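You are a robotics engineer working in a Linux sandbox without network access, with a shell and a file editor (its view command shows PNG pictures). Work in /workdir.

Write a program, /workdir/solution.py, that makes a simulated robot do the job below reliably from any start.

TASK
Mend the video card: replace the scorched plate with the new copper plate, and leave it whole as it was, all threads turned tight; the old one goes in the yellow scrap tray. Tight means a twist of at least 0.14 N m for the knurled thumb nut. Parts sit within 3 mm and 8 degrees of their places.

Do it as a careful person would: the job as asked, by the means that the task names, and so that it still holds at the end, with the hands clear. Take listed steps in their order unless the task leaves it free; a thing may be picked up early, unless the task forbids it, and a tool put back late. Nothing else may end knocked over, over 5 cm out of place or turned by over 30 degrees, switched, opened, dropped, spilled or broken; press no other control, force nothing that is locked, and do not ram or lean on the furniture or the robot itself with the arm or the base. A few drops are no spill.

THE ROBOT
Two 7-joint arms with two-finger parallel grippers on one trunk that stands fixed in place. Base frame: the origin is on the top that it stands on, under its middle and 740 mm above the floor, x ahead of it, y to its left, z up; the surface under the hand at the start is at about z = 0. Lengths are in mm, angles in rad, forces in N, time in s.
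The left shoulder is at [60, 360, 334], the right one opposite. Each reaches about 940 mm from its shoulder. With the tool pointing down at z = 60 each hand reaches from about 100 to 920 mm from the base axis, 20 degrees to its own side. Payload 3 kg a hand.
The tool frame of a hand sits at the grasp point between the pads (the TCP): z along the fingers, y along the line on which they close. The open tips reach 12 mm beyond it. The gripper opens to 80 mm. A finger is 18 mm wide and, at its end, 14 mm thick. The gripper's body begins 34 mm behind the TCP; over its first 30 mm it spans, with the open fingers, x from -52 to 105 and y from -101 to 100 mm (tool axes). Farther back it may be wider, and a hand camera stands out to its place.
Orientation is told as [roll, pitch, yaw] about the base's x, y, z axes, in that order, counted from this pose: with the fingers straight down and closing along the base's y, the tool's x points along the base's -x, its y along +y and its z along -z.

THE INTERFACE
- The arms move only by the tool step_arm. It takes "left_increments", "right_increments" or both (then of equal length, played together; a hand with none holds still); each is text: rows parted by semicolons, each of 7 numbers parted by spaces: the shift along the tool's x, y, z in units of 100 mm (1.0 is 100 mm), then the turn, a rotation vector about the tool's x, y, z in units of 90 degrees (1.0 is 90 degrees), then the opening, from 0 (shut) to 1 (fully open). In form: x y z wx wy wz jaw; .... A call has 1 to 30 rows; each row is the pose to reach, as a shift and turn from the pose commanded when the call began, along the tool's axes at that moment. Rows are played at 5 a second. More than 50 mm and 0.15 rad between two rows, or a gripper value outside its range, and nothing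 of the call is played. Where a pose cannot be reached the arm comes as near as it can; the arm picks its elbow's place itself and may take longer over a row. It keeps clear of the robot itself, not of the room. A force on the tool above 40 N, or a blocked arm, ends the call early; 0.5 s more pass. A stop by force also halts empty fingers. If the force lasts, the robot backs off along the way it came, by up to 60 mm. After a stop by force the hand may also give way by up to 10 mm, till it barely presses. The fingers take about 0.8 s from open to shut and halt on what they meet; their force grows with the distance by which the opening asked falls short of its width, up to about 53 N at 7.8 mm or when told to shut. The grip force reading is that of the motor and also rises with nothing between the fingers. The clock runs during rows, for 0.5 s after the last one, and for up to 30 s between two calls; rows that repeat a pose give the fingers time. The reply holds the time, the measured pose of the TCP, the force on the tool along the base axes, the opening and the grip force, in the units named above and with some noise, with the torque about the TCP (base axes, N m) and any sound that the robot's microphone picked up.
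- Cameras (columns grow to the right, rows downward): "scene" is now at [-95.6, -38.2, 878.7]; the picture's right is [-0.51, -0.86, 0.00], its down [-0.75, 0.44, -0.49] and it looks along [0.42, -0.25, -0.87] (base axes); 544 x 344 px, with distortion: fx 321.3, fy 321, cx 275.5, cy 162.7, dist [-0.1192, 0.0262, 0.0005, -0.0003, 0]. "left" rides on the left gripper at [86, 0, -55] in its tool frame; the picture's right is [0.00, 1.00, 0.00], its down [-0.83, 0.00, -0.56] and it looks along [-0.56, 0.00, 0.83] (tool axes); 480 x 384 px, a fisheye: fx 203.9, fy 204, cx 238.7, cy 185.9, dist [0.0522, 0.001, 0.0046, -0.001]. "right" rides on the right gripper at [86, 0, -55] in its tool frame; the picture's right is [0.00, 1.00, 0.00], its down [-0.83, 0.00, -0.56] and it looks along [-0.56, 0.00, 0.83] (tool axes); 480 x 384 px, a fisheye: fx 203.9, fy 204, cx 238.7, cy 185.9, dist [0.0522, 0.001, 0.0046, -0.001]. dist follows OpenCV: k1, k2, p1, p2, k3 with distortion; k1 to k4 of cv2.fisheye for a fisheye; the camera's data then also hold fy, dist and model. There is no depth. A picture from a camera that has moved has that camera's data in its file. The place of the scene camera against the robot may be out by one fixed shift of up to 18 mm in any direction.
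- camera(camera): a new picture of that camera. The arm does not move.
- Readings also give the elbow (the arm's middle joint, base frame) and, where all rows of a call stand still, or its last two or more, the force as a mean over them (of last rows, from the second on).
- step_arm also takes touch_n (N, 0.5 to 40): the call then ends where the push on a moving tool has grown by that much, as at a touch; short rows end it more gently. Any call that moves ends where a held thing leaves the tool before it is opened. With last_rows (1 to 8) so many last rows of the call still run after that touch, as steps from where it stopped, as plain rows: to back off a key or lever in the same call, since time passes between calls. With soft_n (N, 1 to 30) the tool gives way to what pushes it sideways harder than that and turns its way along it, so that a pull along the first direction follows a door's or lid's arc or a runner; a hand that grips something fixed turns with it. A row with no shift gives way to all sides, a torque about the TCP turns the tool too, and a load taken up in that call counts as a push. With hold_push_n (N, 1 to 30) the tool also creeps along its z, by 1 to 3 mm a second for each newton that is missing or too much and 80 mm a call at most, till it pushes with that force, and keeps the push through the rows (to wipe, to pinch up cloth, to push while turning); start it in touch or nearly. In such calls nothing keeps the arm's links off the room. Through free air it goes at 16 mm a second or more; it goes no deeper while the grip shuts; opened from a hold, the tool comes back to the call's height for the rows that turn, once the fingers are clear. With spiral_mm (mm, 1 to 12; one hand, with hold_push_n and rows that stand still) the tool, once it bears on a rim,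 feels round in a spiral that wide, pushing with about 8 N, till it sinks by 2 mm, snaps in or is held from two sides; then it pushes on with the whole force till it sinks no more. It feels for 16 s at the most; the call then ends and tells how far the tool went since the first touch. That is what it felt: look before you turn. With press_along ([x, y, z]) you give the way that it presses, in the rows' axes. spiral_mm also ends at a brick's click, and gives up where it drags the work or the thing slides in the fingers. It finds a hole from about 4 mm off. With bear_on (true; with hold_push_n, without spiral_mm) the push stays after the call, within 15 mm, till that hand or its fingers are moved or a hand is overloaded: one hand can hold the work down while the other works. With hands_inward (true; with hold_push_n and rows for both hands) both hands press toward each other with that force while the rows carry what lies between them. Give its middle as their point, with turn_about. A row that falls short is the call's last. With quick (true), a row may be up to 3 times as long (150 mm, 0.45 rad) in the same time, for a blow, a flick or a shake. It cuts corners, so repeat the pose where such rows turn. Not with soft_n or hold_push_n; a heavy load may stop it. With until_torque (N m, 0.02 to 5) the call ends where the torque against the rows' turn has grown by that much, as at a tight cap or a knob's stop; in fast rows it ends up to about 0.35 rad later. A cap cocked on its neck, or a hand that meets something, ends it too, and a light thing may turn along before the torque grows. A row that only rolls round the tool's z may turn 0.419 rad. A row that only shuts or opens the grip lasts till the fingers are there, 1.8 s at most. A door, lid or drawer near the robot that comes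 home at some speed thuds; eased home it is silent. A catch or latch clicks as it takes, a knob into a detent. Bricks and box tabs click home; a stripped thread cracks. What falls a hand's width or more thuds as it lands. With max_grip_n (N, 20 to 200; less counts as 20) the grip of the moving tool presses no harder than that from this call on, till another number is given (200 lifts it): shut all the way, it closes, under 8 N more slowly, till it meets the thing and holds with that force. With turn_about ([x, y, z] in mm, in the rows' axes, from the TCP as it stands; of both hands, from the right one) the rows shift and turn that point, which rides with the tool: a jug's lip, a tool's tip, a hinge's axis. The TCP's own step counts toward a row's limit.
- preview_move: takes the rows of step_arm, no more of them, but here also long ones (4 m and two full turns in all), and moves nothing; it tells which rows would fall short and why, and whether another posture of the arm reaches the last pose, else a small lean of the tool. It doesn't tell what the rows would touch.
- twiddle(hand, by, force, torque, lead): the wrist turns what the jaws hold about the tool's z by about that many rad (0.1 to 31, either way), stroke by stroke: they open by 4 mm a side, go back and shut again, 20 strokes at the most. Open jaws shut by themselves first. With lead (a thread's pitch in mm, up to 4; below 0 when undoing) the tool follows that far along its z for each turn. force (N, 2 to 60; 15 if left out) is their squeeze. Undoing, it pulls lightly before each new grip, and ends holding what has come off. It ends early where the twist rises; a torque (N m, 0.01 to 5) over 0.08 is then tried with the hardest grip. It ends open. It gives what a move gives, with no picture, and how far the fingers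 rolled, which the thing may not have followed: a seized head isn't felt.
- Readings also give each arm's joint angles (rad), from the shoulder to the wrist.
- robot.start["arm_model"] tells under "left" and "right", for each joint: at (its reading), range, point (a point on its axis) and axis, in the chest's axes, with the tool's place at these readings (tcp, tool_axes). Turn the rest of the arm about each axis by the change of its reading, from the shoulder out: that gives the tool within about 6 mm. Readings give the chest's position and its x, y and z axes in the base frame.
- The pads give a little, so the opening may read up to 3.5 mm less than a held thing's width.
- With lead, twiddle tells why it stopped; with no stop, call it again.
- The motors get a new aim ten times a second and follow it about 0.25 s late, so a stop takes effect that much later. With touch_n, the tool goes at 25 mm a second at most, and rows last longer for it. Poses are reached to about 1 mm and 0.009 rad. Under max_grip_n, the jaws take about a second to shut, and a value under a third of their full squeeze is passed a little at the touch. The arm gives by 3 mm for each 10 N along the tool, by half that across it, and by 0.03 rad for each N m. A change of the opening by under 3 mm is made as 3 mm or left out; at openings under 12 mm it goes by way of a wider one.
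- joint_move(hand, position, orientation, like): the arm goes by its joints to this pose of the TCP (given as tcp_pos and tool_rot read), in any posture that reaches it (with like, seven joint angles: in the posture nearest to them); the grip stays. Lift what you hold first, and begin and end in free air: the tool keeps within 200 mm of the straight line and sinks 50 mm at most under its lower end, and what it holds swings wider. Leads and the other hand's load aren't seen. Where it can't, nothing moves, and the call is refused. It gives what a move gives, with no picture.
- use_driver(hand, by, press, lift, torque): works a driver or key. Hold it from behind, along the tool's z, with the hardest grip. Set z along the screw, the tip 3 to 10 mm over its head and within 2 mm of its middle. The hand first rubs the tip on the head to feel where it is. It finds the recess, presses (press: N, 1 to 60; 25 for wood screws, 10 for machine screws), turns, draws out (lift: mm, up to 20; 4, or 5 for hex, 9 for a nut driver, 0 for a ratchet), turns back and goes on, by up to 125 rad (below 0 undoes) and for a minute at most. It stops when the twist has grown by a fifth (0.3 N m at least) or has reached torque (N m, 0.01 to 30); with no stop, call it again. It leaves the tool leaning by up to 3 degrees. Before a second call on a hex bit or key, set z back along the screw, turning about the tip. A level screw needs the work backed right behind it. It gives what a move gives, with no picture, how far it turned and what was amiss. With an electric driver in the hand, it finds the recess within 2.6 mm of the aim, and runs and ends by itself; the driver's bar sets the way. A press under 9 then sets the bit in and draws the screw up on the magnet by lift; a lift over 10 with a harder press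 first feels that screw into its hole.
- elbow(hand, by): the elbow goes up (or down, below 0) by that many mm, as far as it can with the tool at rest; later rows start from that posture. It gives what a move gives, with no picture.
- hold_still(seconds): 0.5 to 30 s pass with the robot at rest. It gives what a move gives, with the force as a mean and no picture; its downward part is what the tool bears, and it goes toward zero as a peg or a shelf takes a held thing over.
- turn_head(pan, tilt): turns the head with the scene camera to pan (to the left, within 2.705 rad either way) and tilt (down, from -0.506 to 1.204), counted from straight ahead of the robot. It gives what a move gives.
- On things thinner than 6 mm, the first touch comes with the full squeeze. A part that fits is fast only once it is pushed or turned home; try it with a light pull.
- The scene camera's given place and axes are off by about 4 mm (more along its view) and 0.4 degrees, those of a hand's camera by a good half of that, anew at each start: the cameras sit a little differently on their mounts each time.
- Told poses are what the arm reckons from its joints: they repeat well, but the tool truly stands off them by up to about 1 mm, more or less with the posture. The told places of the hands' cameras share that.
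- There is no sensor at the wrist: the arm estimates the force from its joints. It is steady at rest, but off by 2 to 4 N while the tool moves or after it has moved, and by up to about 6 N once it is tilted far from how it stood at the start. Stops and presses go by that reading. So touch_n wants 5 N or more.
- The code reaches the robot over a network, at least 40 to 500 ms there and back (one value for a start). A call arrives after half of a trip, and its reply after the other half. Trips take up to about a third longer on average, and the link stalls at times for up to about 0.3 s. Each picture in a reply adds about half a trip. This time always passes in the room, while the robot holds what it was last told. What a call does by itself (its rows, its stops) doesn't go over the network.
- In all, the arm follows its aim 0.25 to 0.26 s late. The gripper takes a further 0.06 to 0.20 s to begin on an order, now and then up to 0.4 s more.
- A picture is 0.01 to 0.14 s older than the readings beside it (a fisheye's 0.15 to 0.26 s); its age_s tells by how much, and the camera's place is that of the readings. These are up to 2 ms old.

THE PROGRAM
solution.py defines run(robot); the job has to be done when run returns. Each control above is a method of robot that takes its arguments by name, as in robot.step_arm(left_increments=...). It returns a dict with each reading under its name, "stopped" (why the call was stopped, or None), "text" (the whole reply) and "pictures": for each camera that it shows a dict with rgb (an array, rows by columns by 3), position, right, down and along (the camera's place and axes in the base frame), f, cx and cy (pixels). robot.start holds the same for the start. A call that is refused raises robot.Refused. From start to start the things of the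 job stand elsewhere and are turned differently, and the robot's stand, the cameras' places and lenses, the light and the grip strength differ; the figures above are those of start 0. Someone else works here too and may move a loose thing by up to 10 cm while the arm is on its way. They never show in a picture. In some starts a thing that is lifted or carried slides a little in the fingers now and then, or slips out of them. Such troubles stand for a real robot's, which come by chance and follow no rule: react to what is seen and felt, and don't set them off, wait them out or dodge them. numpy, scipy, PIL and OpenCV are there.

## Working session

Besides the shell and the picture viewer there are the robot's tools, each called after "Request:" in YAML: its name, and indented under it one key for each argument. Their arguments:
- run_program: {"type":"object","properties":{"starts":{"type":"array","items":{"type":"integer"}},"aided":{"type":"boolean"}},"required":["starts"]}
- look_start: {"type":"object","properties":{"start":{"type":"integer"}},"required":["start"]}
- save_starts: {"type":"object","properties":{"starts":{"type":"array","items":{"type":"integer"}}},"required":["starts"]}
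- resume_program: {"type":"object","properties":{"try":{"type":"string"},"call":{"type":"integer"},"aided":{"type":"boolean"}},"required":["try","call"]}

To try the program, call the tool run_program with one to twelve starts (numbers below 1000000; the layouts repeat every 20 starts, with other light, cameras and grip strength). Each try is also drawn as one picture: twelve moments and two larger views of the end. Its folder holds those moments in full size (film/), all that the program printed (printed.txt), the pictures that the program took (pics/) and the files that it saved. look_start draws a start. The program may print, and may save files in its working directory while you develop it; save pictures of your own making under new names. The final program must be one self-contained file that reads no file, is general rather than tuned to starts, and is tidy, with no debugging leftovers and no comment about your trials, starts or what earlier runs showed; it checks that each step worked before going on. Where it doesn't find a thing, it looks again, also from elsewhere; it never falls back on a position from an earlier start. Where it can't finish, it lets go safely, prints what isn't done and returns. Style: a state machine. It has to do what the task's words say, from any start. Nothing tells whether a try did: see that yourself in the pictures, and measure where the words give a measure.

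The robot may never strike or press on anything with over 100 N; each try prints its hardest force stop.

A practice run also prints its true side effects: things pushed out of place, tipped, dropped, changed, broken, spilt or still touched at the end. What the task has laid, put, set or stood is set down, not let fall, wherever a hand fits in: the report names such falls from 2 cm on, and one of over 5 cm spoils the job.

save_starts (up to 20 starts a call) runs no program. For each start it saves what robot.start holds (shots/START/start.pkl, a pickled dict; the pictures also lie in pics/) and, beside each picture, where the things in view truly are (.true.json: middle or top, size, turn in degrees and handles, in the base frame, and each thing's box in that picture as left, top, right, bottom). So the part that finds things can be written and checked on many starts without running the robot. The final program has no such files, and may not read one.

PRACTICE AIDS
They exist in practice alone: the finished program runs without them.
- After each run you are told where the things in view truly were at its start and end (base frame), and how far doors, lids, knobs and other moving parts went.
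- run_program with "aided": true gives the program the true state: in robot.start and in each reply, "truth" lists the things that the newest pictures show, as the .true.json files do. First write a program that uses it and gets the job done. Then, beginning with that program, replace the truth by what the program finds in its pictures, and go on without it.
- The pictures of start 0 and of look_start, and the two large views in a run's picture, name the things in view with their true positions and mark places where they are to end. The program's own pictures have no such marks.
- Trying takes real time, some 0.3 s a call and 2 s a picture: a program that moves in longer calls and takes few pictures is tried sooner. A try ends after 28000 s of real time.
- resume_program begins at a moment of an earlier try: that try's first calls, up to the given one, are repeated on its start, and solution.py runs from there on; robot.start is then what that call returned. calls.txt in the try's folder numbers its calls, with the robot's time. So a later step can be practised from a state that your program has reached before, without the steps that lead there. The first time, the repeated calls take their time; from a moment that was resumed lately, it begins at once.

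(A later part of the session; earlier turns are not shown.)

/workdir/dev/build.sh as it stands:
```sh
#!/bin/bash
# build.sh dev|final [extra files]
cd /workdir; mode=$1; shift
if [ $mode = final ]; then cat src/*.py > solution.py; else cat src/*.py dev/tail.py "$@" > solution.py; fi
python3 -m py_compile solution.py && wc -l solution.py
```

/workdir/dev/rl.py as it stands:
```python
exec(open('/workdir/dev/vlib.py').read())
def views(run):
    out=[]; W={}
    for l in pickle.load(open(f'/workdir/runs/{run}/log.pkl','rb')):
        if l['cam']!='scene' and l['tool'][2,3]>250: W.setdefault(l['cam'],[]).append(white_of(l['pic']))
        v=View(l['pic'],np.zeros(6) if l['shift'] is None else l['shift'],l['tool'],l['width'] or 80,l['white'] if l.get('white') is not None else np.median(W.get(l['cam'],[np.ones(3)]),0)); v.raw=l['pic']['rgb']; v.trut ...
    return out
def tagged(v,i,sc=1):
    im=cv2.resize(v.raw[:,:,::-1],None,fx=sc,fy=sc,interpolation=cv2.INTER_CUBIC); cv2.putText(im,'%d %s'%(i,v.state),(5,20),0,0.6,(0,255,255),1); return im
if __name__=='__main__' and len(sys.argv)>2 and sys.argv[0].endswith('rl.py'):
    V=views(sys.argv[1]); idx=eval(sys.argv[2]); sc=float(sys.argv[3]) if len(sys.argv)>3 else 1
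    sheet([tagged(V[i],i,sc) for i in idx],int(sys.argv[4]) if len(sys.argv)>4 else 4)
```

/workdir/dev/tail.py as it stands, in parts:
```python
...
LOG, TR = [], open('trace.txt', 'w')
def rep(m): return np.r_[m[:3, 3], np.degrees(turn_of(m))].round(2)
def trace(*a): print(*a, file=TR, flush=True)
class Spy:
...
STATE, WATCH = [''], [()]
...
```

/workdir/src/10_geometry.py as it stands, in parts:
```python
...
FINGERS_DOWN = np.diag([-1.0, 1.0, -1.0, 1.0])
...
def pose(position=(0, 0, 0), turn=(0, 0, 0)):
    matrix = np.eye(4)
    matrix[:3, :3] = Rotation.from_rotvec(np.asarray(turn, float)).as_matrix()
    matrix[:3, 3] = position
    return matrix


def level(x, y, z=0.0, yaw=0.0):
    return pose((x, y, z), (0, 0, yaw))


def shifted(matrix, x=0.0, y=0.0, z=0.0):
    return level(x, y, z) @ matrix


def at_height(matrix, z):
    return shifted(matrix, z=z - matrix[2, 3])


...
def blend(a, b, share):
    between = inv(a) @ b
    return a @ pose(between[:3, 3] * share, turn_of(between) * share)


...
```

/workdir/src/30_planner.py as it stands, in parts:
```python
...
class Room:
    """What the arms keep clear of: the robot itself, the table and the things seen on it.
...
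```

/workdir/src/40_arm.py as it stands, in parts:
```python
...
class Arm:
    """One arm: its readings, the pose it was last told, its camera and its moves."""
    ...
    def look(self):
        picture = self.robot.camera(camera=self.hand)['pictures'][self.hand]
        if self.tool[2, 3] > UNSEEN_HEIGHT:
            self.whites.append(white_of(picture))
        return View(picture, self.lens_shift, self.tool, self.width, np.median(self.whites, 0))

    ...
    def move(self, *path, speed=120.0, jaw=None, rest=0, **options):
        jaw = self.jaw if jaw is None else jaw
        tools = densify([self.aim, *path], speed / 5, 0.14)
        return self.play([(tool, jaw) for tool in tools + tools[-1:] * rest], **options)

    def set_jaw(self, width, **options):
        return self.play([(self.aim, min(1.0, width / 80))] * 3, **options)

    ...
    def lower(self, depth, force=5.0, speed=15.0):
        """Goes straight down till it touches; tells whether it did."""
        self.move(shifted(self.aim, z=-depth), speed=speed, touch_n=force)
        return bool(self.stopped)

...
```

```bash
cd /workdir && cat dev/x_guard.py dev/ed.py; ls runs/018_start0 runs/018_start0/film; python3 dev/rl.py 018_start1 "[10,11,22,26,30,31,33,34,35,36]" 1 4
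```

```text
def _undo(self):
    arm=self.arm
    def prev(tag,tools):
        t=self.robot.r.preview_move(**{arm.hand+'_increments':rows_text(arm.aim,[(x,arm.jaw) for x in tools])})['text']
        trace('PREV',tag,t[:900].replace('\n',' / '))
        c=follow(arm.hand,[arm.joints],tools)[0]; trace('   model',self.room.slack(arm.hand,c).round(), 'hand',self.room.hand_slack(tools).round())
    for nut in self.nuts:
        out=(nut.place[:3,3]-shoulder(arm.hand))*(1,1,0); r=norm(out); opts=[]
        for yaw in np.arange(0,6.28,0.1):
            t=nut.place@grip_pose(yaw,0,20,0); d=t[:3,0]*np.sign(t[:3,0]@out)*max(0,228-r)
            opts.append((-min(30,self.room.hand_slack([t])[0]),[shifted(t,*d[:2],47),shifted(t,*d[:2]*0.6,20),t],(t,d)))
        try: t,d=arm.get_ready(cheapest_first(opts))
        except Trouble as e: trace('NOWAY',e); continue
        trace('NUT',nut.place[:3,3],'r',r,'yaw',yaw_of(t@FINGERS_DOWN),arm.joints)
        arm.set_jaw(38)
        prev('over and down 115,110..70',[shifted(t,z=47-5*i) for i in range(10)])
        arm.move(shifted(t,*d[:2]*0.6,20),t,speed=25,touch_n=8,rest=1)
        trace('AT',arm.joints)
        prev('up 73,78..',[shifted(t,z=5*i) for i in range(1,16)])
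        for s in (1,-1): prev('roll %d x0.1'%s,[t@pose(turn=(0,0,0.1*s*i)) for i in range(1,31)])
        for s in (1,-1):
            arm.move(t@pose(turn=(0,0,0.35*s)),touch_n=8); trace('ROLLED',arm.joints,follow(arm.hand,[arm.joints],[t@pose(turn=(0,0,0.35*s*k)) for k in (0.5,0)])[0,-1]); arm.move(t); trace('BACK',arm.joints)
        arm.move(shifted(t,*d[:2]*0.6,20),shifted(t,*d[:2],47),speed=50)
    return State.DONE
Job.undo_nut=_undo
Job.finish=lambda s,st:None
def sub(path, old, new):
    path='/workdir/'+path; s=open(path).read()
    assert s.count(old)==1, (path, s.count(old), old)
    open(path,'w').write(s.replace(old,new))
def between(path, start, end, new):
    path='/workdir/'+path; s=open(path).read()
    assert s.count(start)==1, (path, s.count(start), start)
    a=s.index(start); b=s.index(end,a+1) if end else len(s)
    open(path,'w').write(s[:a]+new+s[b:])
K,P,A,V,T,H,J=('src/'+n+'.py' for n in ('20_kinematics','30_planner','40_arm','50_vision','55_things','60_handling','70_job'))
runs/018_start0:
calls.txt
film
film.png
log.pkl
pics
printed.txt
solution.py
trace.txt

runs/018_start0/film:
00_0s.png
01_18s.png
02_55s.png
03_81s.png
04_103s.png
05_135s.png
06_193s.png
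07_242s.png
08_311s.png
09_391s.png
10_539s.png
11_625s.png
```

View /workdir/tmp/m.png

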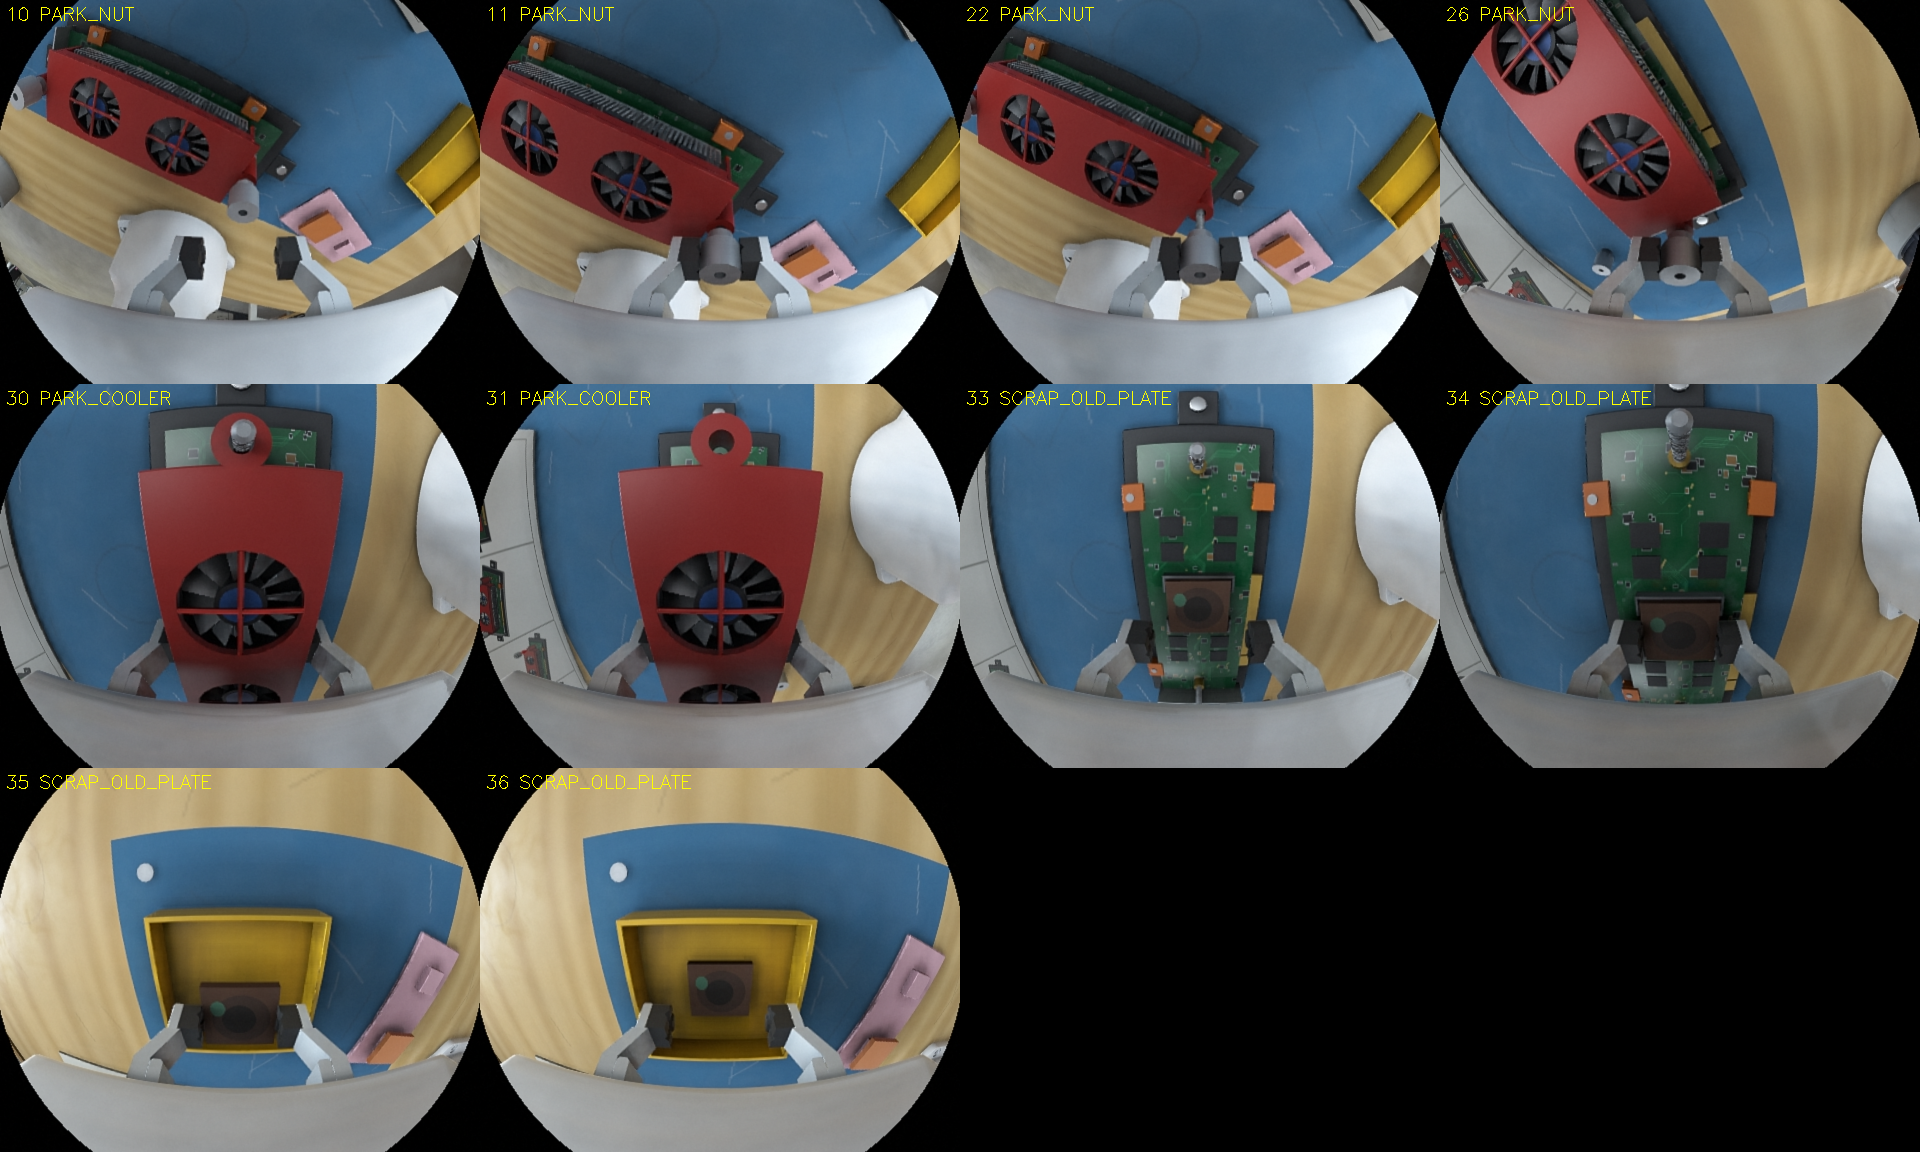

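```bash
cd /workdir && cat > dev/x_sink.py <<'E'
def run(robot):
    global JOB
    spy = Spy(robot)
    class J: arms = {}
    JOB = J(); room = Room()
    start = dict(robot.start); start['pictures'] = {'right': robot.camera(camera='right')['pictures']['right']}
    spy.start = start
    arm = Arm(spy, 'right', room); JOB.arms['right'] = arm; arm.jaw = 0.0
    WATCH[0] = ('sink', 'shroud', 'fan')
    arm.look()
    first = arm.aim; last = level(238.1, -52, 54.5, -3.124) @ pose(turn=(0, 0.15, 0)) @ FINGERS_DOWN
    trace(rep(first), rep(last))
    for i in range(1, 7):
        t = at_height(blend(first, last, i / 10), first[2, 3])
        arm.move(t, speed=110, rest=2); arm.look()
    pickle.dump(LOG, open('log.pkl', 'wb'))
E
dev/build.sh dev dev/x_sink.py
```

```text
1782 solution.py
```

Request:
resume_program:
  try: "018_start0"
  call: 212
  aided: true

```text
start 0: the program ran to its end; ended at 475 s after 14 calls; force stops 0; side effects: gpu shroud is still touched; picture: runs/019_start0/film.png
truly, at the start (base frame, mm): copper plate middle [193.0, -496.0, 16.0], turned -67.0 degrees; wide heat sink middle [245.0, -280.0, 30.0], turned -90.0 degrees; card fan middle [245.0, -247.0, 42.0], turned -90.0 degrees; card fan middle [245.0, -313.0, 42.0], turned -90.0 degrees; fan shroud middle [245.0, -280.0, 37.0], turned -90.0 degrees; knurled thumb nut middle [245.0, -194.0, 64.0], turned -90.0 degrees; knurled thumb nut middle [245.0, -366.0, 64.0], turned -90.0 degrees; yellow scrap tray top [366.0, -568.0, 4.0], turned 90.0 degrees; video card leaflet middle [575.0, -270.0, 133.0], turned -100.0 degrees; yellow scrap tray middle [366.0, -568.0, 12.0], turned -90.0 degrees; plate holder middle [209.0, -532.0, 7.0], turned -67.0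 degrees; white keycap middle [339.0, 192.0, 6.0], turned -83.0 degrees; red keycap middle [285.0, 189.0, 6.0], turned -94.0 degrees; yellow keycap middle [341.0, 241.0, 6.0], turned -84.0 degrees
truly, at the end (base frame, mm): wide heat sink middle [230.0, -266.0, 32.0], turned -71.0 degrees; card fan middle [220.0, -236.0, 46.0], turned -71.0 degrees; card fan middle [184.0, -348.0, 14.0], turned -88.0 degrees; fan shroud middle [241.0, -143.0, 95.0], turned -36.0 degrees; knurled thumb nut middle [360.0, -198.0, 12.0], turned -6.0 degrees; scorched plate middle [245.0, -280.0, 17.0], turned -90.0 degrees; green keycap middle [235.0, 190.0, 6.0], turned -4.0 degrees; red keycap middle [285.0, 189.0, 6.0], turned -94.0 degrees; video card leaflet middle [575.0, -270.0, 133.0], turned -100.0 degrees; white keycap middle [339.0, 192.0, 6.0], turned -83.0 degrees; orange keycap middle [287.0, 242.0, 6.0], turned -4.0 degrees; purple keycap middle [232.0, 245.0, 6.0], turned -90.0 degrees; yellow keycap middle [341.0, 241.0, 6.0], turned -84.0 degrees; black keycap middle [238.0, 295.0, 6.0], turned -95.0 degrees; blue keycap middle [286.0, 295.0, 6.0], turned -92.0 degrees
```

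```bash
cd /workdir && cut -c1-330 runs/019_start0/trace.txt; python3 dev/rl.py 019_start0 "range(7)" 1 4
```

```text
   #1 picture 0 sink [246.0, -280.0, 87.0] y-90.0 t0; fan [246.0, -247.0, 99.0] y-90.0 t0; fan [246.0, -313.0, 99.0] y-90.0 t0; shroud [246.0, -280.0, 94.0] y-90.0 t0
[ 246.   -280.2    93.9   123.9  -121.78    9.31] [ 238.1   -52.     54.5  -179.41   -1.58  -13.48]
   #2 t463 r rows4  [245.5, -256.8, 94.4] [0.0, 0.152, 1.742] F [-1.5, -1.7, -0.1] Mz -0.15 w 58.1  
   #3 picture 1 sink [230.0, -266.0, 32.0] y-71.0 t4; fan [220.0, -236.0, 46.0] y-71.0 t4; fan [189.0, -346.0, 17.0] y-81.0 t19; shroud [245.0, -257.0, 95.0] y-81.0 t0
   #4 t465 r rows4  [245.0, -234.7, 94.0] [0.0, 0.152, 1.897] F [-1.5, -1.8, -1.2] Mz -0.02 w 58.1  
   #5 picture 2 sink [230.0, -266.0, 32.0] y-71.0 t4; fan [220.0, -236.0, 46.0] y-71.0 t4; fan [184.0, -348.0, 14.0] y-88.0 t20; shroud [245.0, -234.0, 94.0] y-72.0 t0
   #6 t468 r rows4  [244.0, -211.3, 93.7] [0.0, 0.154, 2.056] F [-0.4, -1.7, -0.2] Mz -0.06 w 58.1  
   #7 picture 3 sink [230.0, -266.0, 32.0] y-71.0 t4; fan [220.0, -236.0, 46.0] y-71.0 t4; fan [184.0, -348.0, 14.0] y-88.0 t20; shroud [244.0, -211.0, 94.0] y-63.0 t0
   #8 t470 r rows4  [243.1, -189.3, 93.4] [0.0, 0.154, 2.215] F [-1.2, -1.4, -0.3] Mz -0.07 w 58.1  
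   #9 picture 4 sink [230.0, -266.0, 32.0] y-71.0 t4; fan [220.0, -236.0, 46.0] y-71.0 t4; fan [184.0, -348.0, 14.0] y-88.0 t20; shroud [243.0, -189.0, 94.0] y-54.0 t0
   #10 t472 r rows4  [242.8, -166.2, 93.7] [-0.004, 0.148, 2.374] F [-1.2, -1.2, -1.1] Mz -0.02 w 58.0  
   #11 picture 5 sink [230.0, -266.0, 32.0] y-71.0 t4; fan [220.0, -236.0, 46.0] y-71.0 t4; fan [184.0, -348.0, 14.0] y-88.0 t20; shroud [242.0, -166.0, 94.0] y-45.0 t0
   #12 t474 r rows4  [241.2, -143.2, 94.2] [-0.003, 0.15, 2.527] F [-1.1, -1.5, -1.3] Mz -0.09 w 58.0  
   #13 picture 6 sink [230.0, -266.0, 32.0] y-71.0 t4; fan [220.0, -236.0, 46.0] y-71.0 t4; fan [184.0, -348.0, 14.0] y-88.0 t20; shroud [241.0, -143.0, 95.0] y-36.0 t0
```

View /workdir/tmp/m.png

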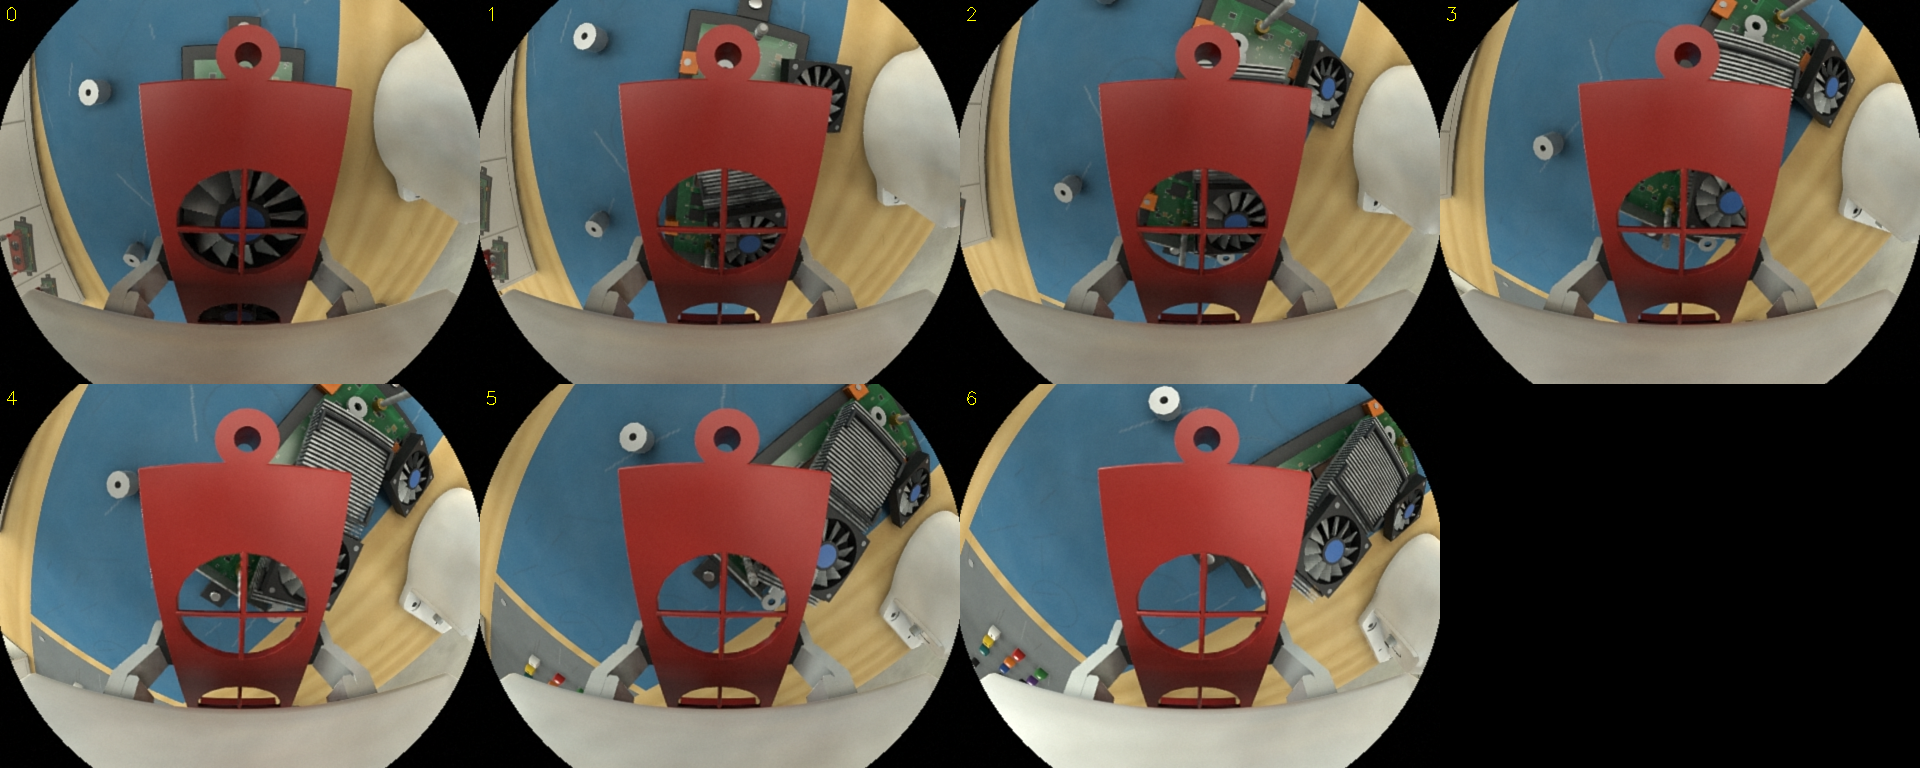

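```bash
cd /workdir && python3 - <<'E'
s=open('dev/x_sink.py').read()
a=s.index('    for i in range(1, 7)'); b=s.index('    pickle.dump')
s=s[:a]+'''    for i in range(3):
        r = spy.hold_still(seconds=5); trace(r['right_grip_force'], r['text'][-300:]); arm.look()
    for i in range(1, 13):
        t = at_height(blend(first, last, i / 60), first[2, 3])
        arm.move(t, speed=4, rest=2); arm.look()
'''+s[b:]
open('dev/x_sink2.py','w').write(s)
E
dev/build.sh dev dev/x_sink2.py
```

```text
1784 solution.py
```

Request:
resume_program:
  try: "018_start0"
  call: 212
  aided: true

```text
start 0: the program ran to its end; ended at 514 s after 32 calls; force stops 0; side effects: gpu sink is still touched; gpu shroud is still touched; picture: runs/020_start0/film.png
truly, at the start (base frame, mm): copper plate middle [193.0, -496.0, 16.0], turned -67.0 degrees; wide heat sink middle [245.0, -280.0, 30.0], turned -90.0 degrees; card fan middle [245.0, -247.0, 42.0], turned -90.0 degrees; card fan middle [245.0, -313.0, 42.0], turned -90.0 degrees; fan shroud middle [245.0, -280.0, 37.0], turned -90.0 degrees; knurled thumb nut middle [245.0, -194.0, 64.0], turned -90.0 degrees; knurled thumb nut middle [245.0, -366.0, 64.0], turned -90.0 degrees; yellow scrap tray top [366.0, -568.0, 4.0], turned 90.0 degrees; video card leaflet middle [575.0, -270.0, 133.0], turned -100.0 degrees; yellow scrap tray middle [366.0, -568.0, 12.0], turned -90.0 degrees; plate holder middle [209.0, -532.0, 7.0], turned -67.0 degrees; white keycap middle [339.0, 192.0, 6.0], turned -83.0 degrees; red keycap middle [285.0, 189.0, 6.0], turned -94.0 degrees; yellow keycap middle [341.0, 241.0, 6.0], turned -84.0 degrees
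truly, at the end (base frame, mm): wide heat sink middle [245.0, -234.0, 87.0], turned -72.0 degrees; card fan middle [235.0, -203.0, 99.0], turned -72.0 degrees; card fan middle [255.0, -266.0, 99.0], turned -72.0 degrees; fan shroud middle [245.0, -234.0, 95.0], turned -72.0 degrees; knurled thumb nut middle [360.0, -198.0, 12.0], turned -6.0 degrees; knurled thumb nut middle [361.0, -365.0, 12.0], turned -59.0 degrees; scorched plate middle [245.0, -280.0, 17.0], turned -90.0 degrees; plate holder middle [209.0, -532.0, 7.0], turned -67.0 degrees; video card leaflet middle [575.0, -270.0, 133.0], turned -100.0 degrees; yellow scrap tray middle [366.0, -568.0, 12.0], turned -90.0 degrees; green keycap middle [235.0, 190.0, 6.0], turned -4.0 degrees; red keycap middle [285.0, 189.0, 6.0], turned -94.0 degrees; white keycap middle [339.0, 192.0, 6.0], turned -83.0 degrees
```

```bash
cd /workdir && cut -c1-330 runs/020_start0/trace.txt
```

```text
   #1 picture 0 sink [246.0, -280.0, 87.0] y-90.0 t0; fan [246.0, -247.0, 99.0] y-90.0 t0; fan [246.0, -313.0, 99.0] y-90.0 t0; shroud [246.0, -280.0, 94.0] y-90.0 t0
[ 245.7  -280.1    93.9   123.9  -121.78    9.31] [ 238.1   -52.     54.5  -179.41   -1.58  -13.48]
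   #2 t467 r hold_still {'seconds': 5} [245.7, -280.1, 93.9] [0.0, 0.15, 1.588] F [-1.5, -0.7, -3.4] Mz -0.09 w 57.8  
53.2 , -0.2, -0.09]
right_grip_width: 57.8
right_grip_force: 53.2
right_joint angles: [-1.321, -0.421, 1.656, 2.824, -2.424, -0.428, 1.21]
right_elbow: [105.9, -208.7, 619.8]
chest position: [-0.1, 0.0, 334.1]
chest axes: [[1.0, 0.0, 0.0], [0.0, 1.0, 0.0], [0.0, 0.0, 1.0]]
head pan, tilt: [-0.534, 1.065]
   #3 picture 1 sink [246.0, -280.0, 87.0] y-90.0 t0; fan [246.0, -247.0, 99.0] y-90.0 t0; fan [246.0, -313.0, 99.0] y-90.0 t0; shroud [246.0, -280.0, 94.0] y-90.0 t0
   #4 t474 r hold_still {'seconds': 5} [245.7, -280.1, 93.9] [0.0, 0.15, 1.588] F [-1.6, -0.6, -3.4] Mz -0.09 w 57.8  
52.7  -0.19, -0.09]
right_grip_width: 57.8
right_grip_force: 52.7
right_joint angles: [-1.321, -0.421, 1.656, 2.824, -2.424, -0.428, 1.21]
right_elbow: [105.9, -208.7, 619.8]
chest position: [-0.1, 0.0, 334.1]
chest axes: [[1.0, 0.0, 0.0], [0.0, 1.0, 0.0], [0.0, 0.0, 1.0]]
head pan, tilt: [-0.534, 1.065]
   #5 picture 2 sink [246.0, -280.0, 87.0] y-90.0 t0; fan [246.0, -247.0, 99.0] y-90.0 t0; fan [246.0, -313.0, 99.0] y-90.0 t0; shroud [246.0, -280.0, 94.0] y-90.0 t0
   #6 t480 r hold_still {'seconds': 5} [245.7, -280.1, 93.9] [0.0, 0.15, 1.588] F [-1.6, -0.4, -3.3] Mz -0.07 w 57.8  
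52.8 , -0.2, -0.07]
right_grip_width: 57.8
right_grip_force: 52.8
right_joint angles: [-1.321, -0.421, 1.656, 2.824, -2.424, -0.428, 1.21]
right_elbow: [105.9, -208.7, 619.8]
chest position: [-0.1, 0.0, 334.1]
chest axes: [[1.0, 0.0, 0.0], [0.0, 1.0, 0.0], [0.0, 0.0, 1.0]]
head pan, tilt: [-0.534, 1.065]
   #7 picture 3 sink [246.0, -280.0, 87.0] y-90.0 t0; fan [246.0, -247.0, 99.0] y-90.0 t0; fan [246.0, -313.0, 99.0] y-90.0 t0; shroud [246.0, -280.0, 94.0] y-90.0 t0
   #8 t483 r rows7  [246.0, -276.7, 94.2] [0.0, 0.152, 1.612] F [-1.3, -1.7, -1.8] Mz -0.1 w 57.8  
   #9 picture 4 sink [246.0, -276.0, 87.0] y-89.0 t0; fan [246.0, -243.0, 99.0] y-89.0 t0; fan [247.0, -309.0, 99.0] y-89.0 t0; shroud [246.0, -276.0, 95.0] y-89.0 t0
   #10 t486 r rows7  [245.9, -272.7, 93.7] [0.0, 0.152, 1.639] F [-0.1, -1.3, -1.9] Mz -0.2 w 57.8  
   #11 picture 5 sink [246.0, -272.0, 87.0] y-87.0 t0; fan [245.0, -239.0, 99.0] y-87.0 t0; fan [248.0, -305.0, 99.0] y-87.0 t0; shroud [246.0, -272.0, 94.0] y-87.0 t0
   #12 t488 r rows7  [245.7, -268.7, 93.7] [0.0, 0.152, 1.667] F [-1.4, -1.3, -2.2] Mz -0.12 w 57.8  
   #13 picture 6 sink [246.0, -268.0, 87.0] y-85.0 t0; fan [243.0, -235.0, 99.0] y-85.0 t0; fan [248.0, -301.0, 99.0] y-86.0 t0; shroud [246.0, -268.0, 94.0] y-85.0 t0
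   #14 t491 r rows7  [246.1, -264.6, 94.2] [-0.002, 0.152, 1.693] F [-1.1, -1.6, -2.8] Mz -0.17 w 57.8  
   #15 picture 7 sink [246.0, -264.0, 87.0] y-84.0 t0; fan [243.0, -232.0, 99.0] y-84.0 t0; fan [250.0, -297.0, 99.0] y-84.0 t0; shroud [246.0, -264.0, 95.0] y-84.0 t0
   #16 t494 r rows7  [245.5, -261.0, 94.3] [0.0, 0.152, 1.717] F [-1.2, -0.9, -2.3] Mz -0.13 w 57.8  
   #17 picture 8 sink [246.0, -260.0, 87.0] y-83.0 t0; fan [242.0, -228.0, 99.0] y-83.0 t0; fan [250.0, -293.0, 99.0] y-83.0 t0; shroud [246.0, -260.0, 95.0] y-83.0 t0
   #18 t497 r rows7  [245.1, -257.2, 94.1] [0.0, 0.152, 1.743] F [-1.2, -1.3, -2.8] Mz -0.17 w 57.8  
   #19 picture 9 sink [245.0, -257.0, 87.0] y-81.0 t0; fan [240.0, -224.0, 99.0] y-81.0 t0; fan [250.0, -289.0, 99.0] y-81.0 t0; shroud [245.0, -257.0, 95.0] y-81.0 t0
   #20 t499 r rows7  [244.5, -253.6, 94.3] [0.0, 0.153, 1.77] F [-0.9, -0.2, -3.1] Mz -0.17 w 57.8  
   #21 picture 10 sink [245.0, -253.0, 87.0] y-79.0 t0; fan [239.0, -221.0, 99.0] y-79.0 t0; fan [251.0, -285.0, 99.0] y-80.0 t0; shroud [245.0, -253.0, 95.0] y-79.0 t0
   #22 t502 r rows7  [244.9, -249.5, 94.1] [0.0, 0.152, 1.798] F [0.2, -0.8, -4.0] Mz -0.23 w 57.8  
   #23 picture 11 sink [245.0, -249.0, 87.0] y-78.0 t0; fan [238.0, -217.0, 99.0] y-78.0 t0; fan [252.0, -281.0, 99.0] y-78.0 t0; shroud [245.0, -249.0, 95.0] y-78.0 t0
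   #24 t505 r rows7  [244.8, -245.8, 94.5] [0.0, 0.154, 1.824] F [-1.0, -1.0, -2.3] Mz -0.15 w 57.8  
   #25 picture 12 sink [245.0, -245.0, 87.0] y-76.0 t0; fan [237.0, -213.0, 99.0] y-76.0 t0; fan [253.0, -277.0, 99.0] y-77.0 t0; shroud [245.0, -245.0, 95.0] y-76.0 t0
   #26 t508 r rows7  [245.0, -242.2, 94.6] [0.0, 0.154, 1.85] F [-0.8, -1.3, -3.5] Mz -0.2 w 57.8  
   #27 picture 13 sink [245.0, -242.0, 88.0] y-75.0 t0; fan [237.0, -210.0, 99.0] y-75.0 t0; fan [254.0, -273.0, 100.0] y-75.0 t0; shroud [245.0, -242.0, 95.0] y-75.0 t0
   #28 t510 r rows7  [243.9, -238.2, 93.9] [0.0, 0.154, 1.874] F [-0.9, -0.8, -3.6] Mz -0.17 w 57.8  
   #29 picture 14 sink [244.0, -238.0, 87.0] y-74.0 t0; fan [235.0, -206.0, 99.0] y-74.0 t0; fan [253.0, -269.0, 99.0] y-74.0 t0; shroud [244.0, -238.0, 94.0] y-73.0 t0
   #30 t513 r rows7  [244.8, -234.7, 94.1] [0.0, 0.154, 1.901] F [-1.2, -1.4, -2.5] Mz -0.09 w 57.8  
   #31 picture 15 sink [245.0, -234.0, 87.0] y-72.0 t0; fan [235.0, -203.0, 99.0] y-72.0 t0; fan [255.0, -266.0, 99.0] y-72.0 t0; shroud [245.0, -234.0, 95.0] y-72.0 t0
```

```bash
cd /workdir && python3 - <<'E'
s=open('dev/x_sink.py').read()
a=s.index('    first = arm.aim'); b=s.index('    pickle.dump')
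s=s[:a]+'''    arm.jaw = 1.0
    low = arm.aim
    arm.move(shifted(low, z=18.5), speed=30, rest=1); arm.set_jaw(0, max_grip_n=200); arm.look()
    arm.move(shifted(low, z=18.5 + 54), speed=25, rest=1); arm.look()
    first = arm.aim; last = level(238.1, -52, 54.5, -3.124) @ pose(turn=(0, 0.15, 0)) @ FINGERS_DOWN
    for i in (1, 2, 5, 10):
        t = at_height(blend(first, last, i / 10), first[2, 3])
        arm.move(t, speed=110, rest=2); arm.look()
    arm.lower(50, 6, 25); arm.lower(40, 6, 15); arm.set_jaw(80); arm.move(at_height(arm.aim, 100)); arm.look()
    arm.move(at_height(low, 100)); arm.look(); arm.move(shifted(low, z=0), speed=30, rest=1, touch_n=8); arm.set_jaw(0, max_grip_n=200); arm.look()
    arm.move(shifted(low, z=57), speed=25, rest=1); arm.look()
    first = arm.aim
    for i in (1, 2, 5, 0, 5, 0):
        t = at_height(blend(first, last, i / 10), first[2, 3])
        arm.move(t, speed=110, rest=2); arm.look()
'''+s[b:]
open('dev/x_sink3.py','w').write(s)
E
dev/build.sh dev dev/x_sink3.py
```

```text
1792 solution.py
```

Request:
resume_program:
  try: "018_start0"
  call: 208
  aided: true

```text
start 0: the program ran to its end; ended at 512 s after 39 calls; force stops 0; side effects: gpu sink is still touched; picture: runs/021_start0/film.png
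truly, at the start (base frame, mm): copper plate middle [193.0, -496.0, 16.0], turned -67.0 degrees; wide heat sink middle [245.0, -280.0, 30.0], turned -90.0 degrees; card fan middle [245.0, -247.0, 42.0], turned -90.0 degrees; card fan middle [245.0, -313.0, 42.0], turned -90.0 degrees; fan shroud middle [245.0, -280.0, 37.0], turned -90.0 degrees; knurled thumb nut middle [245.0, -194.0, 64.0], turned -90.0 degrees; knurled thumb nut middle [245.0, -366.0, 64.0], turned -90.0 degrees; yellow scrap tray top [366.0, -568.0, 4.0], turned 90.0 degrees; video card leaflet middle [575.0, -270.0, 133.0], turned -100.0 degrees; yellow scrap tray middle [366.0, -568.0, 12.0], turned -90.0 degrees; plate holder middle [209.0, -532.0, 7.0], turned -67.0 degrees; white keycap middle [339.0, 192.0, 6.0], turned -83.0 degrees; red keycap middle [285.0, 189.0, 6.0], turned -94.0 degrees; yellow keycap middle [341.0, 241.0, 6.0], turned -84.0 degrees
truly, at the end (base frame, mm): copper plate middle [193.0, -496.0, 16.0], turned -67.0 degrees; wide heat sink middle [246.0, -280.0, 87.0], turned -90.0 degrees; card fan middle [246.0, -247.0, 99.0], turned -90.0 degrees; card fan middle [247.0, -313.0, 98.0], turned -90.0 degrees; fan shroud middle [238.0, -51.0, 15.0], turned 1.0 degrees; knurled thumb nut middle [360.0, -198.0, 12.0], turned -6.0 degrees; knurled thumb nut middle [361.0, -365.0, 12.0], turned -59.0 degrees; scorched plate middle [245.0, -280.0, 17.0], turned -90.0 degrees; plate holder middle [209.0, -532.0, 7.0], turned -67.0 degrees; video card leaflet middle [575.0, -270.0, 133.0], turned -100.0 degrees; yellow scrap tray middle [366.0, -568.0, 12.0], turned -90.0 degrees
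```

```bash
cd /workdir && cut -c1-260 runs/021_start0/trace.txt
```

```text
   #1 picture 0 sink [246.0, -280.0, 30.0] y-90.0 t0; fan [245.0, -247.0, 42.0] y-90.0 t0; fan [246.0, -313.0, 42.0] y-90.0 t0; shroud [246.0, -280.0, 38.0] y-90.0 t0
   #2 t457 r rows5  [246.3, -280.1, 55.5] [0.002, 0.15, 1.59] F [-1.2, -1.1, 0.4] Mz -0.28 w 79.9  
   #3 t459 r rows3 {'max_grip_n': 200} [246.1, -280.1, 55.4] [0.002, 0.15, 1.59] F [-0.7, -1.6, 0.5] Mz -0.29 w 57.3  
   #4 picture 1 sink [246.0, -280.0, 30.0] y-90.0 t0; fan [245.0, -247.0, 42.0] y-90.0 t0; fan [246.0, -313.0, 42.0] y-90.0 t0; shroud [246.0, -280.0, 38.0] y-90.0 t0
   #5 t463 r rows12  [245.7, -280.3, 109.2] [0.002, 0.15, 1.59] F [-1.0, -1.0, -0.9] Mz -0.13 w 56.9  
   #6 picture 2 sink [246.0, -280.0, 30.0] y-90.0 t0; fan [245.0, -247.0, 42.0] y-90.0 t0; fan [246.0, -313.0, 42.0] y-90.0 t0; shroud [246.0, -280.0, 87.0] y-89.0 t0
   #7 t465 r rows4  [245.2, -257.3, 109.8] [0.002, 0.15, 1.74] F [-0.4, -2.5, -0.3] Mz 0.2 w 56.9  
   #8 picture 3 sink [246.0, -280.0, 30.0] y-90.0 t0; fan [245.0, -247.0, 42.0] y-90.0 t0; fan [246.0, -313.0, 42.0] y-90.0 t0; shroud [245.0, -257.0, 88.0] y-80.0 t0
   #9 t467 r rows4  [244.3, -235.2, 109.3] [0.002, 0.148, 1.897] F [-1.3, -1.1, -1.0] Mz 0.04 w 56.9  
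   #10 picture 4 sink [246.0, -280.0, 30.0] y-90.0 t0; fan [245.0, -247.0, 42.0] y-90.0 t0; fan [246.0, -313.0, 42.0] y-90.0 t0; shroud [245.0, -235.0, 88.0] y-71.0 t0
   #11 t470 r rows6  [241.4, -166.2, 109.6] [0.0, 0.152, 2.374] F [-0.8, -1.3, -0.2] Mz -0.1 w 56.9  
   #12 picture 5 sink [246.0, -280.0, 30.0] y-90.0 t0; fan [245.0, -247.0, 42.0] y-90.0 t0; fan [246.0, -313.0, 42.0] y-90.0 t0; shroud [242.0, -167.0, 88.0] y-44.0 t1
   #13 t472 r rows8  [237.3, -52.0, 110.0] [0.0, 0.152, -3.124] F [-0.2, -2.2, 0.5] Mz -0.16 w 56.9  
   #14 picture 6 sink [246.0, -280.0, 30.0] y-90.0 t0; fan [245.0, -247.0, 42.0] y-90.0 t0; fan [246.0, -313.0, 42.0] y-90.0 t0; shroud [238.0, -52.0, 88.0] y1.0 t1
   #15 t476 r rows10 {'touch_n': 6} [237.4, -51.9, 60.4] [0.0, 0.152, -3.124] F [-1.7, -1.3, 0.7] Mz -0.04 w 56.9  
   #16 t479 r rows14 {'touch_n': 6} [237.7, -51.6, 36.4] [0.0, 0.147, -3.124] F [-0.7, -1.4, 1.0] Mz -0.05 w 56.9  stopped in row 11 (right hand): the force on the tool changed by as much as was asked; the commanded pose now lies on the row's line, as far alon
   #17 t480 r rows3  [237.6, -51.5, 36.4] [0.0, 0.145, -3.124] F [0.1, -1.3, 0.0] Mz -0.09 w 79.9  
   #18 t482 r rows3  [236.4, -52.6, 100.1] [0.0, 0.15, -3.117] F [-1.1, -0.9, -0.1] Mz -0.15 w 79.9  
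   #19 picture 7 sink [246.0, -280.0, 30.0] y-90.0 t0; fan [245.0, -247.0, 42.0] y-90.0 t0; fan [246.0, -313.0, 42.0] y-90.0 t0; shroud [238.0, -51.0, 15.0] y1.0 t0
   #20 t486 r rows12  [246.0, -280.9, 99.8] [-0.002, 0.15, 1.587] F [-0.9, -0.2, 0.6] Mz -0.14 w 79.9  
   #21 picture 8 sink [246.0, -280.0, 30.0] y-90.0 t0; fan [245.0, -247.0, 42.0] y-90.0 t0; fan [246.0, -313.0, 42.0] y-90.0 t0; shroud [238.0, -51.0, 15.0] y1.0 t0
   #22 t490 r rows12 {'touch_n': 8} [246.9, -280.6, 37.1] [-0.002, 0.153, 1.59] F [-1.1, -1.1, 2.1] Mz -0.1 w 79.9  
   #23 t492 r rows3 {'max_grip_n': 200} [246.0, -280.6, 37.0] [0.001, 0.15, 1.59] F [-3.8, 0.9, 0.8] Mz -0.16 w 57.8  
   #24 picture 9 sink [246.0, -280.0, 30.0] y-90.0 t0; fan [247.0, -247.0, 42.0] y-90.0 t0; fan [246.0, -313.0, 42.0] y-90.0 t0; shroud [238.0, -51.0, 15.0] y1.0 t0
   #25 t496 r rows13  [245.9, -280.6, 94.1] [0.001, 0.152, 1.59] F [-0.5, -1.1, -2.6] Mz -0.17 w 57.8  
   #26 picture 10 sink [246.0, -280.0, 87.0] y-90.0 t0; fan [247.0, -247.0, 99.0] y-90.0 t0; fan [246.0, -313.0, 99.0] y-90.0 t0; shroud [238.0, -51.0, 15.0] y1.0 t0
   #27 t498 r rows4  [245.1, -258.4, 93.9] [-0.003, 0.15, 1.744] F [-1.1, -1.3, -2.1] Mz -0.19 w 57.8  
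   #28 picture 11 sink [245.0, -258.0, 87.0] y-81.0 t0; fan [240.0, -225.0, 99.0] y-81.0 t0; fan [250.0, -290.0, 99.0] y-81.0 t0; shroud [238.0, -51.0, 15.0] y1.0 t0
   #29 t500 r rows4  [244.6, -234.7, 93.7] [-0.004, 0.15, 1.899] F [-0.7, -1.6, -2.8] Mz -0.28 w 57.8  
   #30 picture 12 sink [245.0, -234.0, 87.0] y-72.0 t0; fan [235.0, -203.0, 99.0] y-72.0 t0; fan [255.0, -266.0, 99.0] y-72.0 t0; shroud [238.0, -51.0, 15.0] y1.0 t0
   #31 t502 r rows6  [241.8, -166.3, 93.6] [-0.007, 0.154, 2.374] F [-0.7, -1.9, -2.6] Mz -0.11 w 57.8  
   #32 picture 13 sink [242.0, -166.0, 87.0] y-45.0 t0; fan [219.0, -143.0, 99.0] y-45.0 t0; fan [265.0, -189.0, 99.0] y-45.0 t0; shroud [238.0, -51.0, 15.0] y1.0 t0
   #33 t505 r rows8  [245.7, -280.7, 93.0] [-0.004, 0.148, 1.592] F [-1.2, -1.1, -1.9] Mz -0.13 w 57.8  
   #34 picture 14 sink [246.0, -280.0, 86.0] y-90.0 t0; fan [246.0, -247.0, 98.0] y-90.0 t0; fan [246.0, -313.0, 98.0] y-90.0 t0; shroud [238.0, -51.0, 15.0] y1.0 t0
   #35 t508 r rows8  [241.8, -165.9, 93.5] [-0.003, 0.152, 2.374] F [-0.1, -1.0, -2.0] Mz -0.09 w 57.8  
   #36 picture 15 sink [242.0, -166.0, 87.0] y-45.0 t0; fan [219.0, -142.0, 99.0] y-45.0 t0; fan [265.0, -189.0, 99.0] y-45.0 t0; shroud [238.0, -51.0, 15.0] y1.0 t0
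   #37 t511 r rows8  [246.2, -280.7, 93.6] [-0.002, 0.146, 1.59] F [-1.9, -0.4, -2.8] Mz -0.03 w 57.8  
   #38 picture 16 sink [246.0, -280.0, 87.0] y-90.0 t0; fan [246.0, -247.0, 99.0] y-90.0 t0; fan [246.0, -313.0, 98.0] y-90.0 t0; shroud [238.0, -51.0, 15.0] y1.0 t0
```

```bash
cd /workdir && python3 dev/rl.py 021_start0 "[1,2,7,8,9,13]" 1.35 3; cat dev/vlib.py dev/ortho.py dev/lib.py
```

```text
exec(open('/workdir/dev/lib.py').read())
def mount():
    s=pickle.load(open('/workdir/shots/0/start.pkl','rb'))
    t=pose(s['right_tcp_pos'],Rotation.from_euler('xyz',s['right_tool_rot']).as_rotvec())@FINGERS_DOWN
    return inv(t)@View(s['pictures']['right']).told
MOUNT=mount()
def load(run,width=80):
    out=[]
    for l in pickle.load(open(f'/workdir/runs/{run}/log.pkl','rb')):
        p=l[2]['pictures'][l[1]]; v=View(p,width=width)
        if l[1]!='scene': v.tool=v.told@inv(MOUNT)
        v.tag=l[0]; v.raw=p['rgb']; tr=l[2].get('truth'); v.truth=tr if tr is None or isinstance(tr,list) else tr['things']
        out.append(v)
    return out
def draw(v,outline,place,sc=2,col=(0,255,0),im=None):
    if im is None: im=cv2.resize(v.raw[:,:,::-1],None,fx=sc,fy=sc,interpolation=cv2.INTER_CUBIC)
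    pts,_=outline_seen(outline,place,v)
    for p in v.project(carry(place,pts)): cv2.circle(im,tuple(np.round(((p+0.5)*sc-0.5)*8).astype(int)),8,col,-1,cv2.LINE_AA,3)
    return im
def sheet(ims,cols,path='/workdir/tmp/m.png'):
    h=max(a.shape[0] for a in ims); w=max(a.shape[1] for a in ims)
    ims=[cv2.copyMakeBorder(a,0,h-a.shape[0],0,w-a.shape[1],0) for a in ims]
    while len(ims)%cols: ims.append(ims[0]*0)
    cv2.imwrite(path,np.vstack([np.hstack(ims[i:i+cols]) for i in range(0,len(ims),cols)]))
def rep(m): return np.r_[m[:3,3],np.degrees(turn_of(m))].round(2)
exec(open('/workdir/dev/rl.py').read())
def ortho(V,card,step=2.5,R=520):
    o=np.arange(-R,R,step); g=grid(-o,-o); pts=np.stack([card[0]+g[...,1],card[1]+g[...,0],g[...,2]],-1)
    C=np.array([np.where(v.shows(pts)[...,None],np.stack([v.sample(v.rgb[...,c],v.project(pts)) for c in range(3)],-1),np.nan) for v in V])
    return np.nan_to_num(np.nanmedian(C,0))[...,::-1].clip(0,255).astype(np.uint8).copy()
if __name__=='__main__' and sys.argv[0].endswith('ortho.py'):
    ims=[]
    for run in sys.argv[1].split(','):
        i=int(run.split('start')[1])%20; V=[v for v in views(run) if v.tool is not None and v.tool[2,3]>290 and v.state=='SURVEY']
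        im=ortho(V,layout(i)['fan shroud'][:2,3],1.7); cv2.putText(im,run,(5,20),0,0.7,(255,255,255),2); ims.append(im)
    sheet(ims,3)
import glob,sys,json,pickle,time
for _f in sorted(glob.glob('/workdir/src/*.py')):
    exec(compile(open(_f).read(),_f,'exec'))
np.set_printoptions(linewidth=200,suppress=True,precision=2)
def trace(*a): pass
LEAF={15:None,16:None}
def layout(i):
    T=[]
    for f in glob.glob(f'/workdir/shots/{i}/pics/*.true.json'): T+=json.load(open(f))['things']
    out={}
    for t in T:
        if 'centre' in t: out.setdefault(t['name'],level(*t['centre'],math.radians(t['yaw'])))
    return out
```

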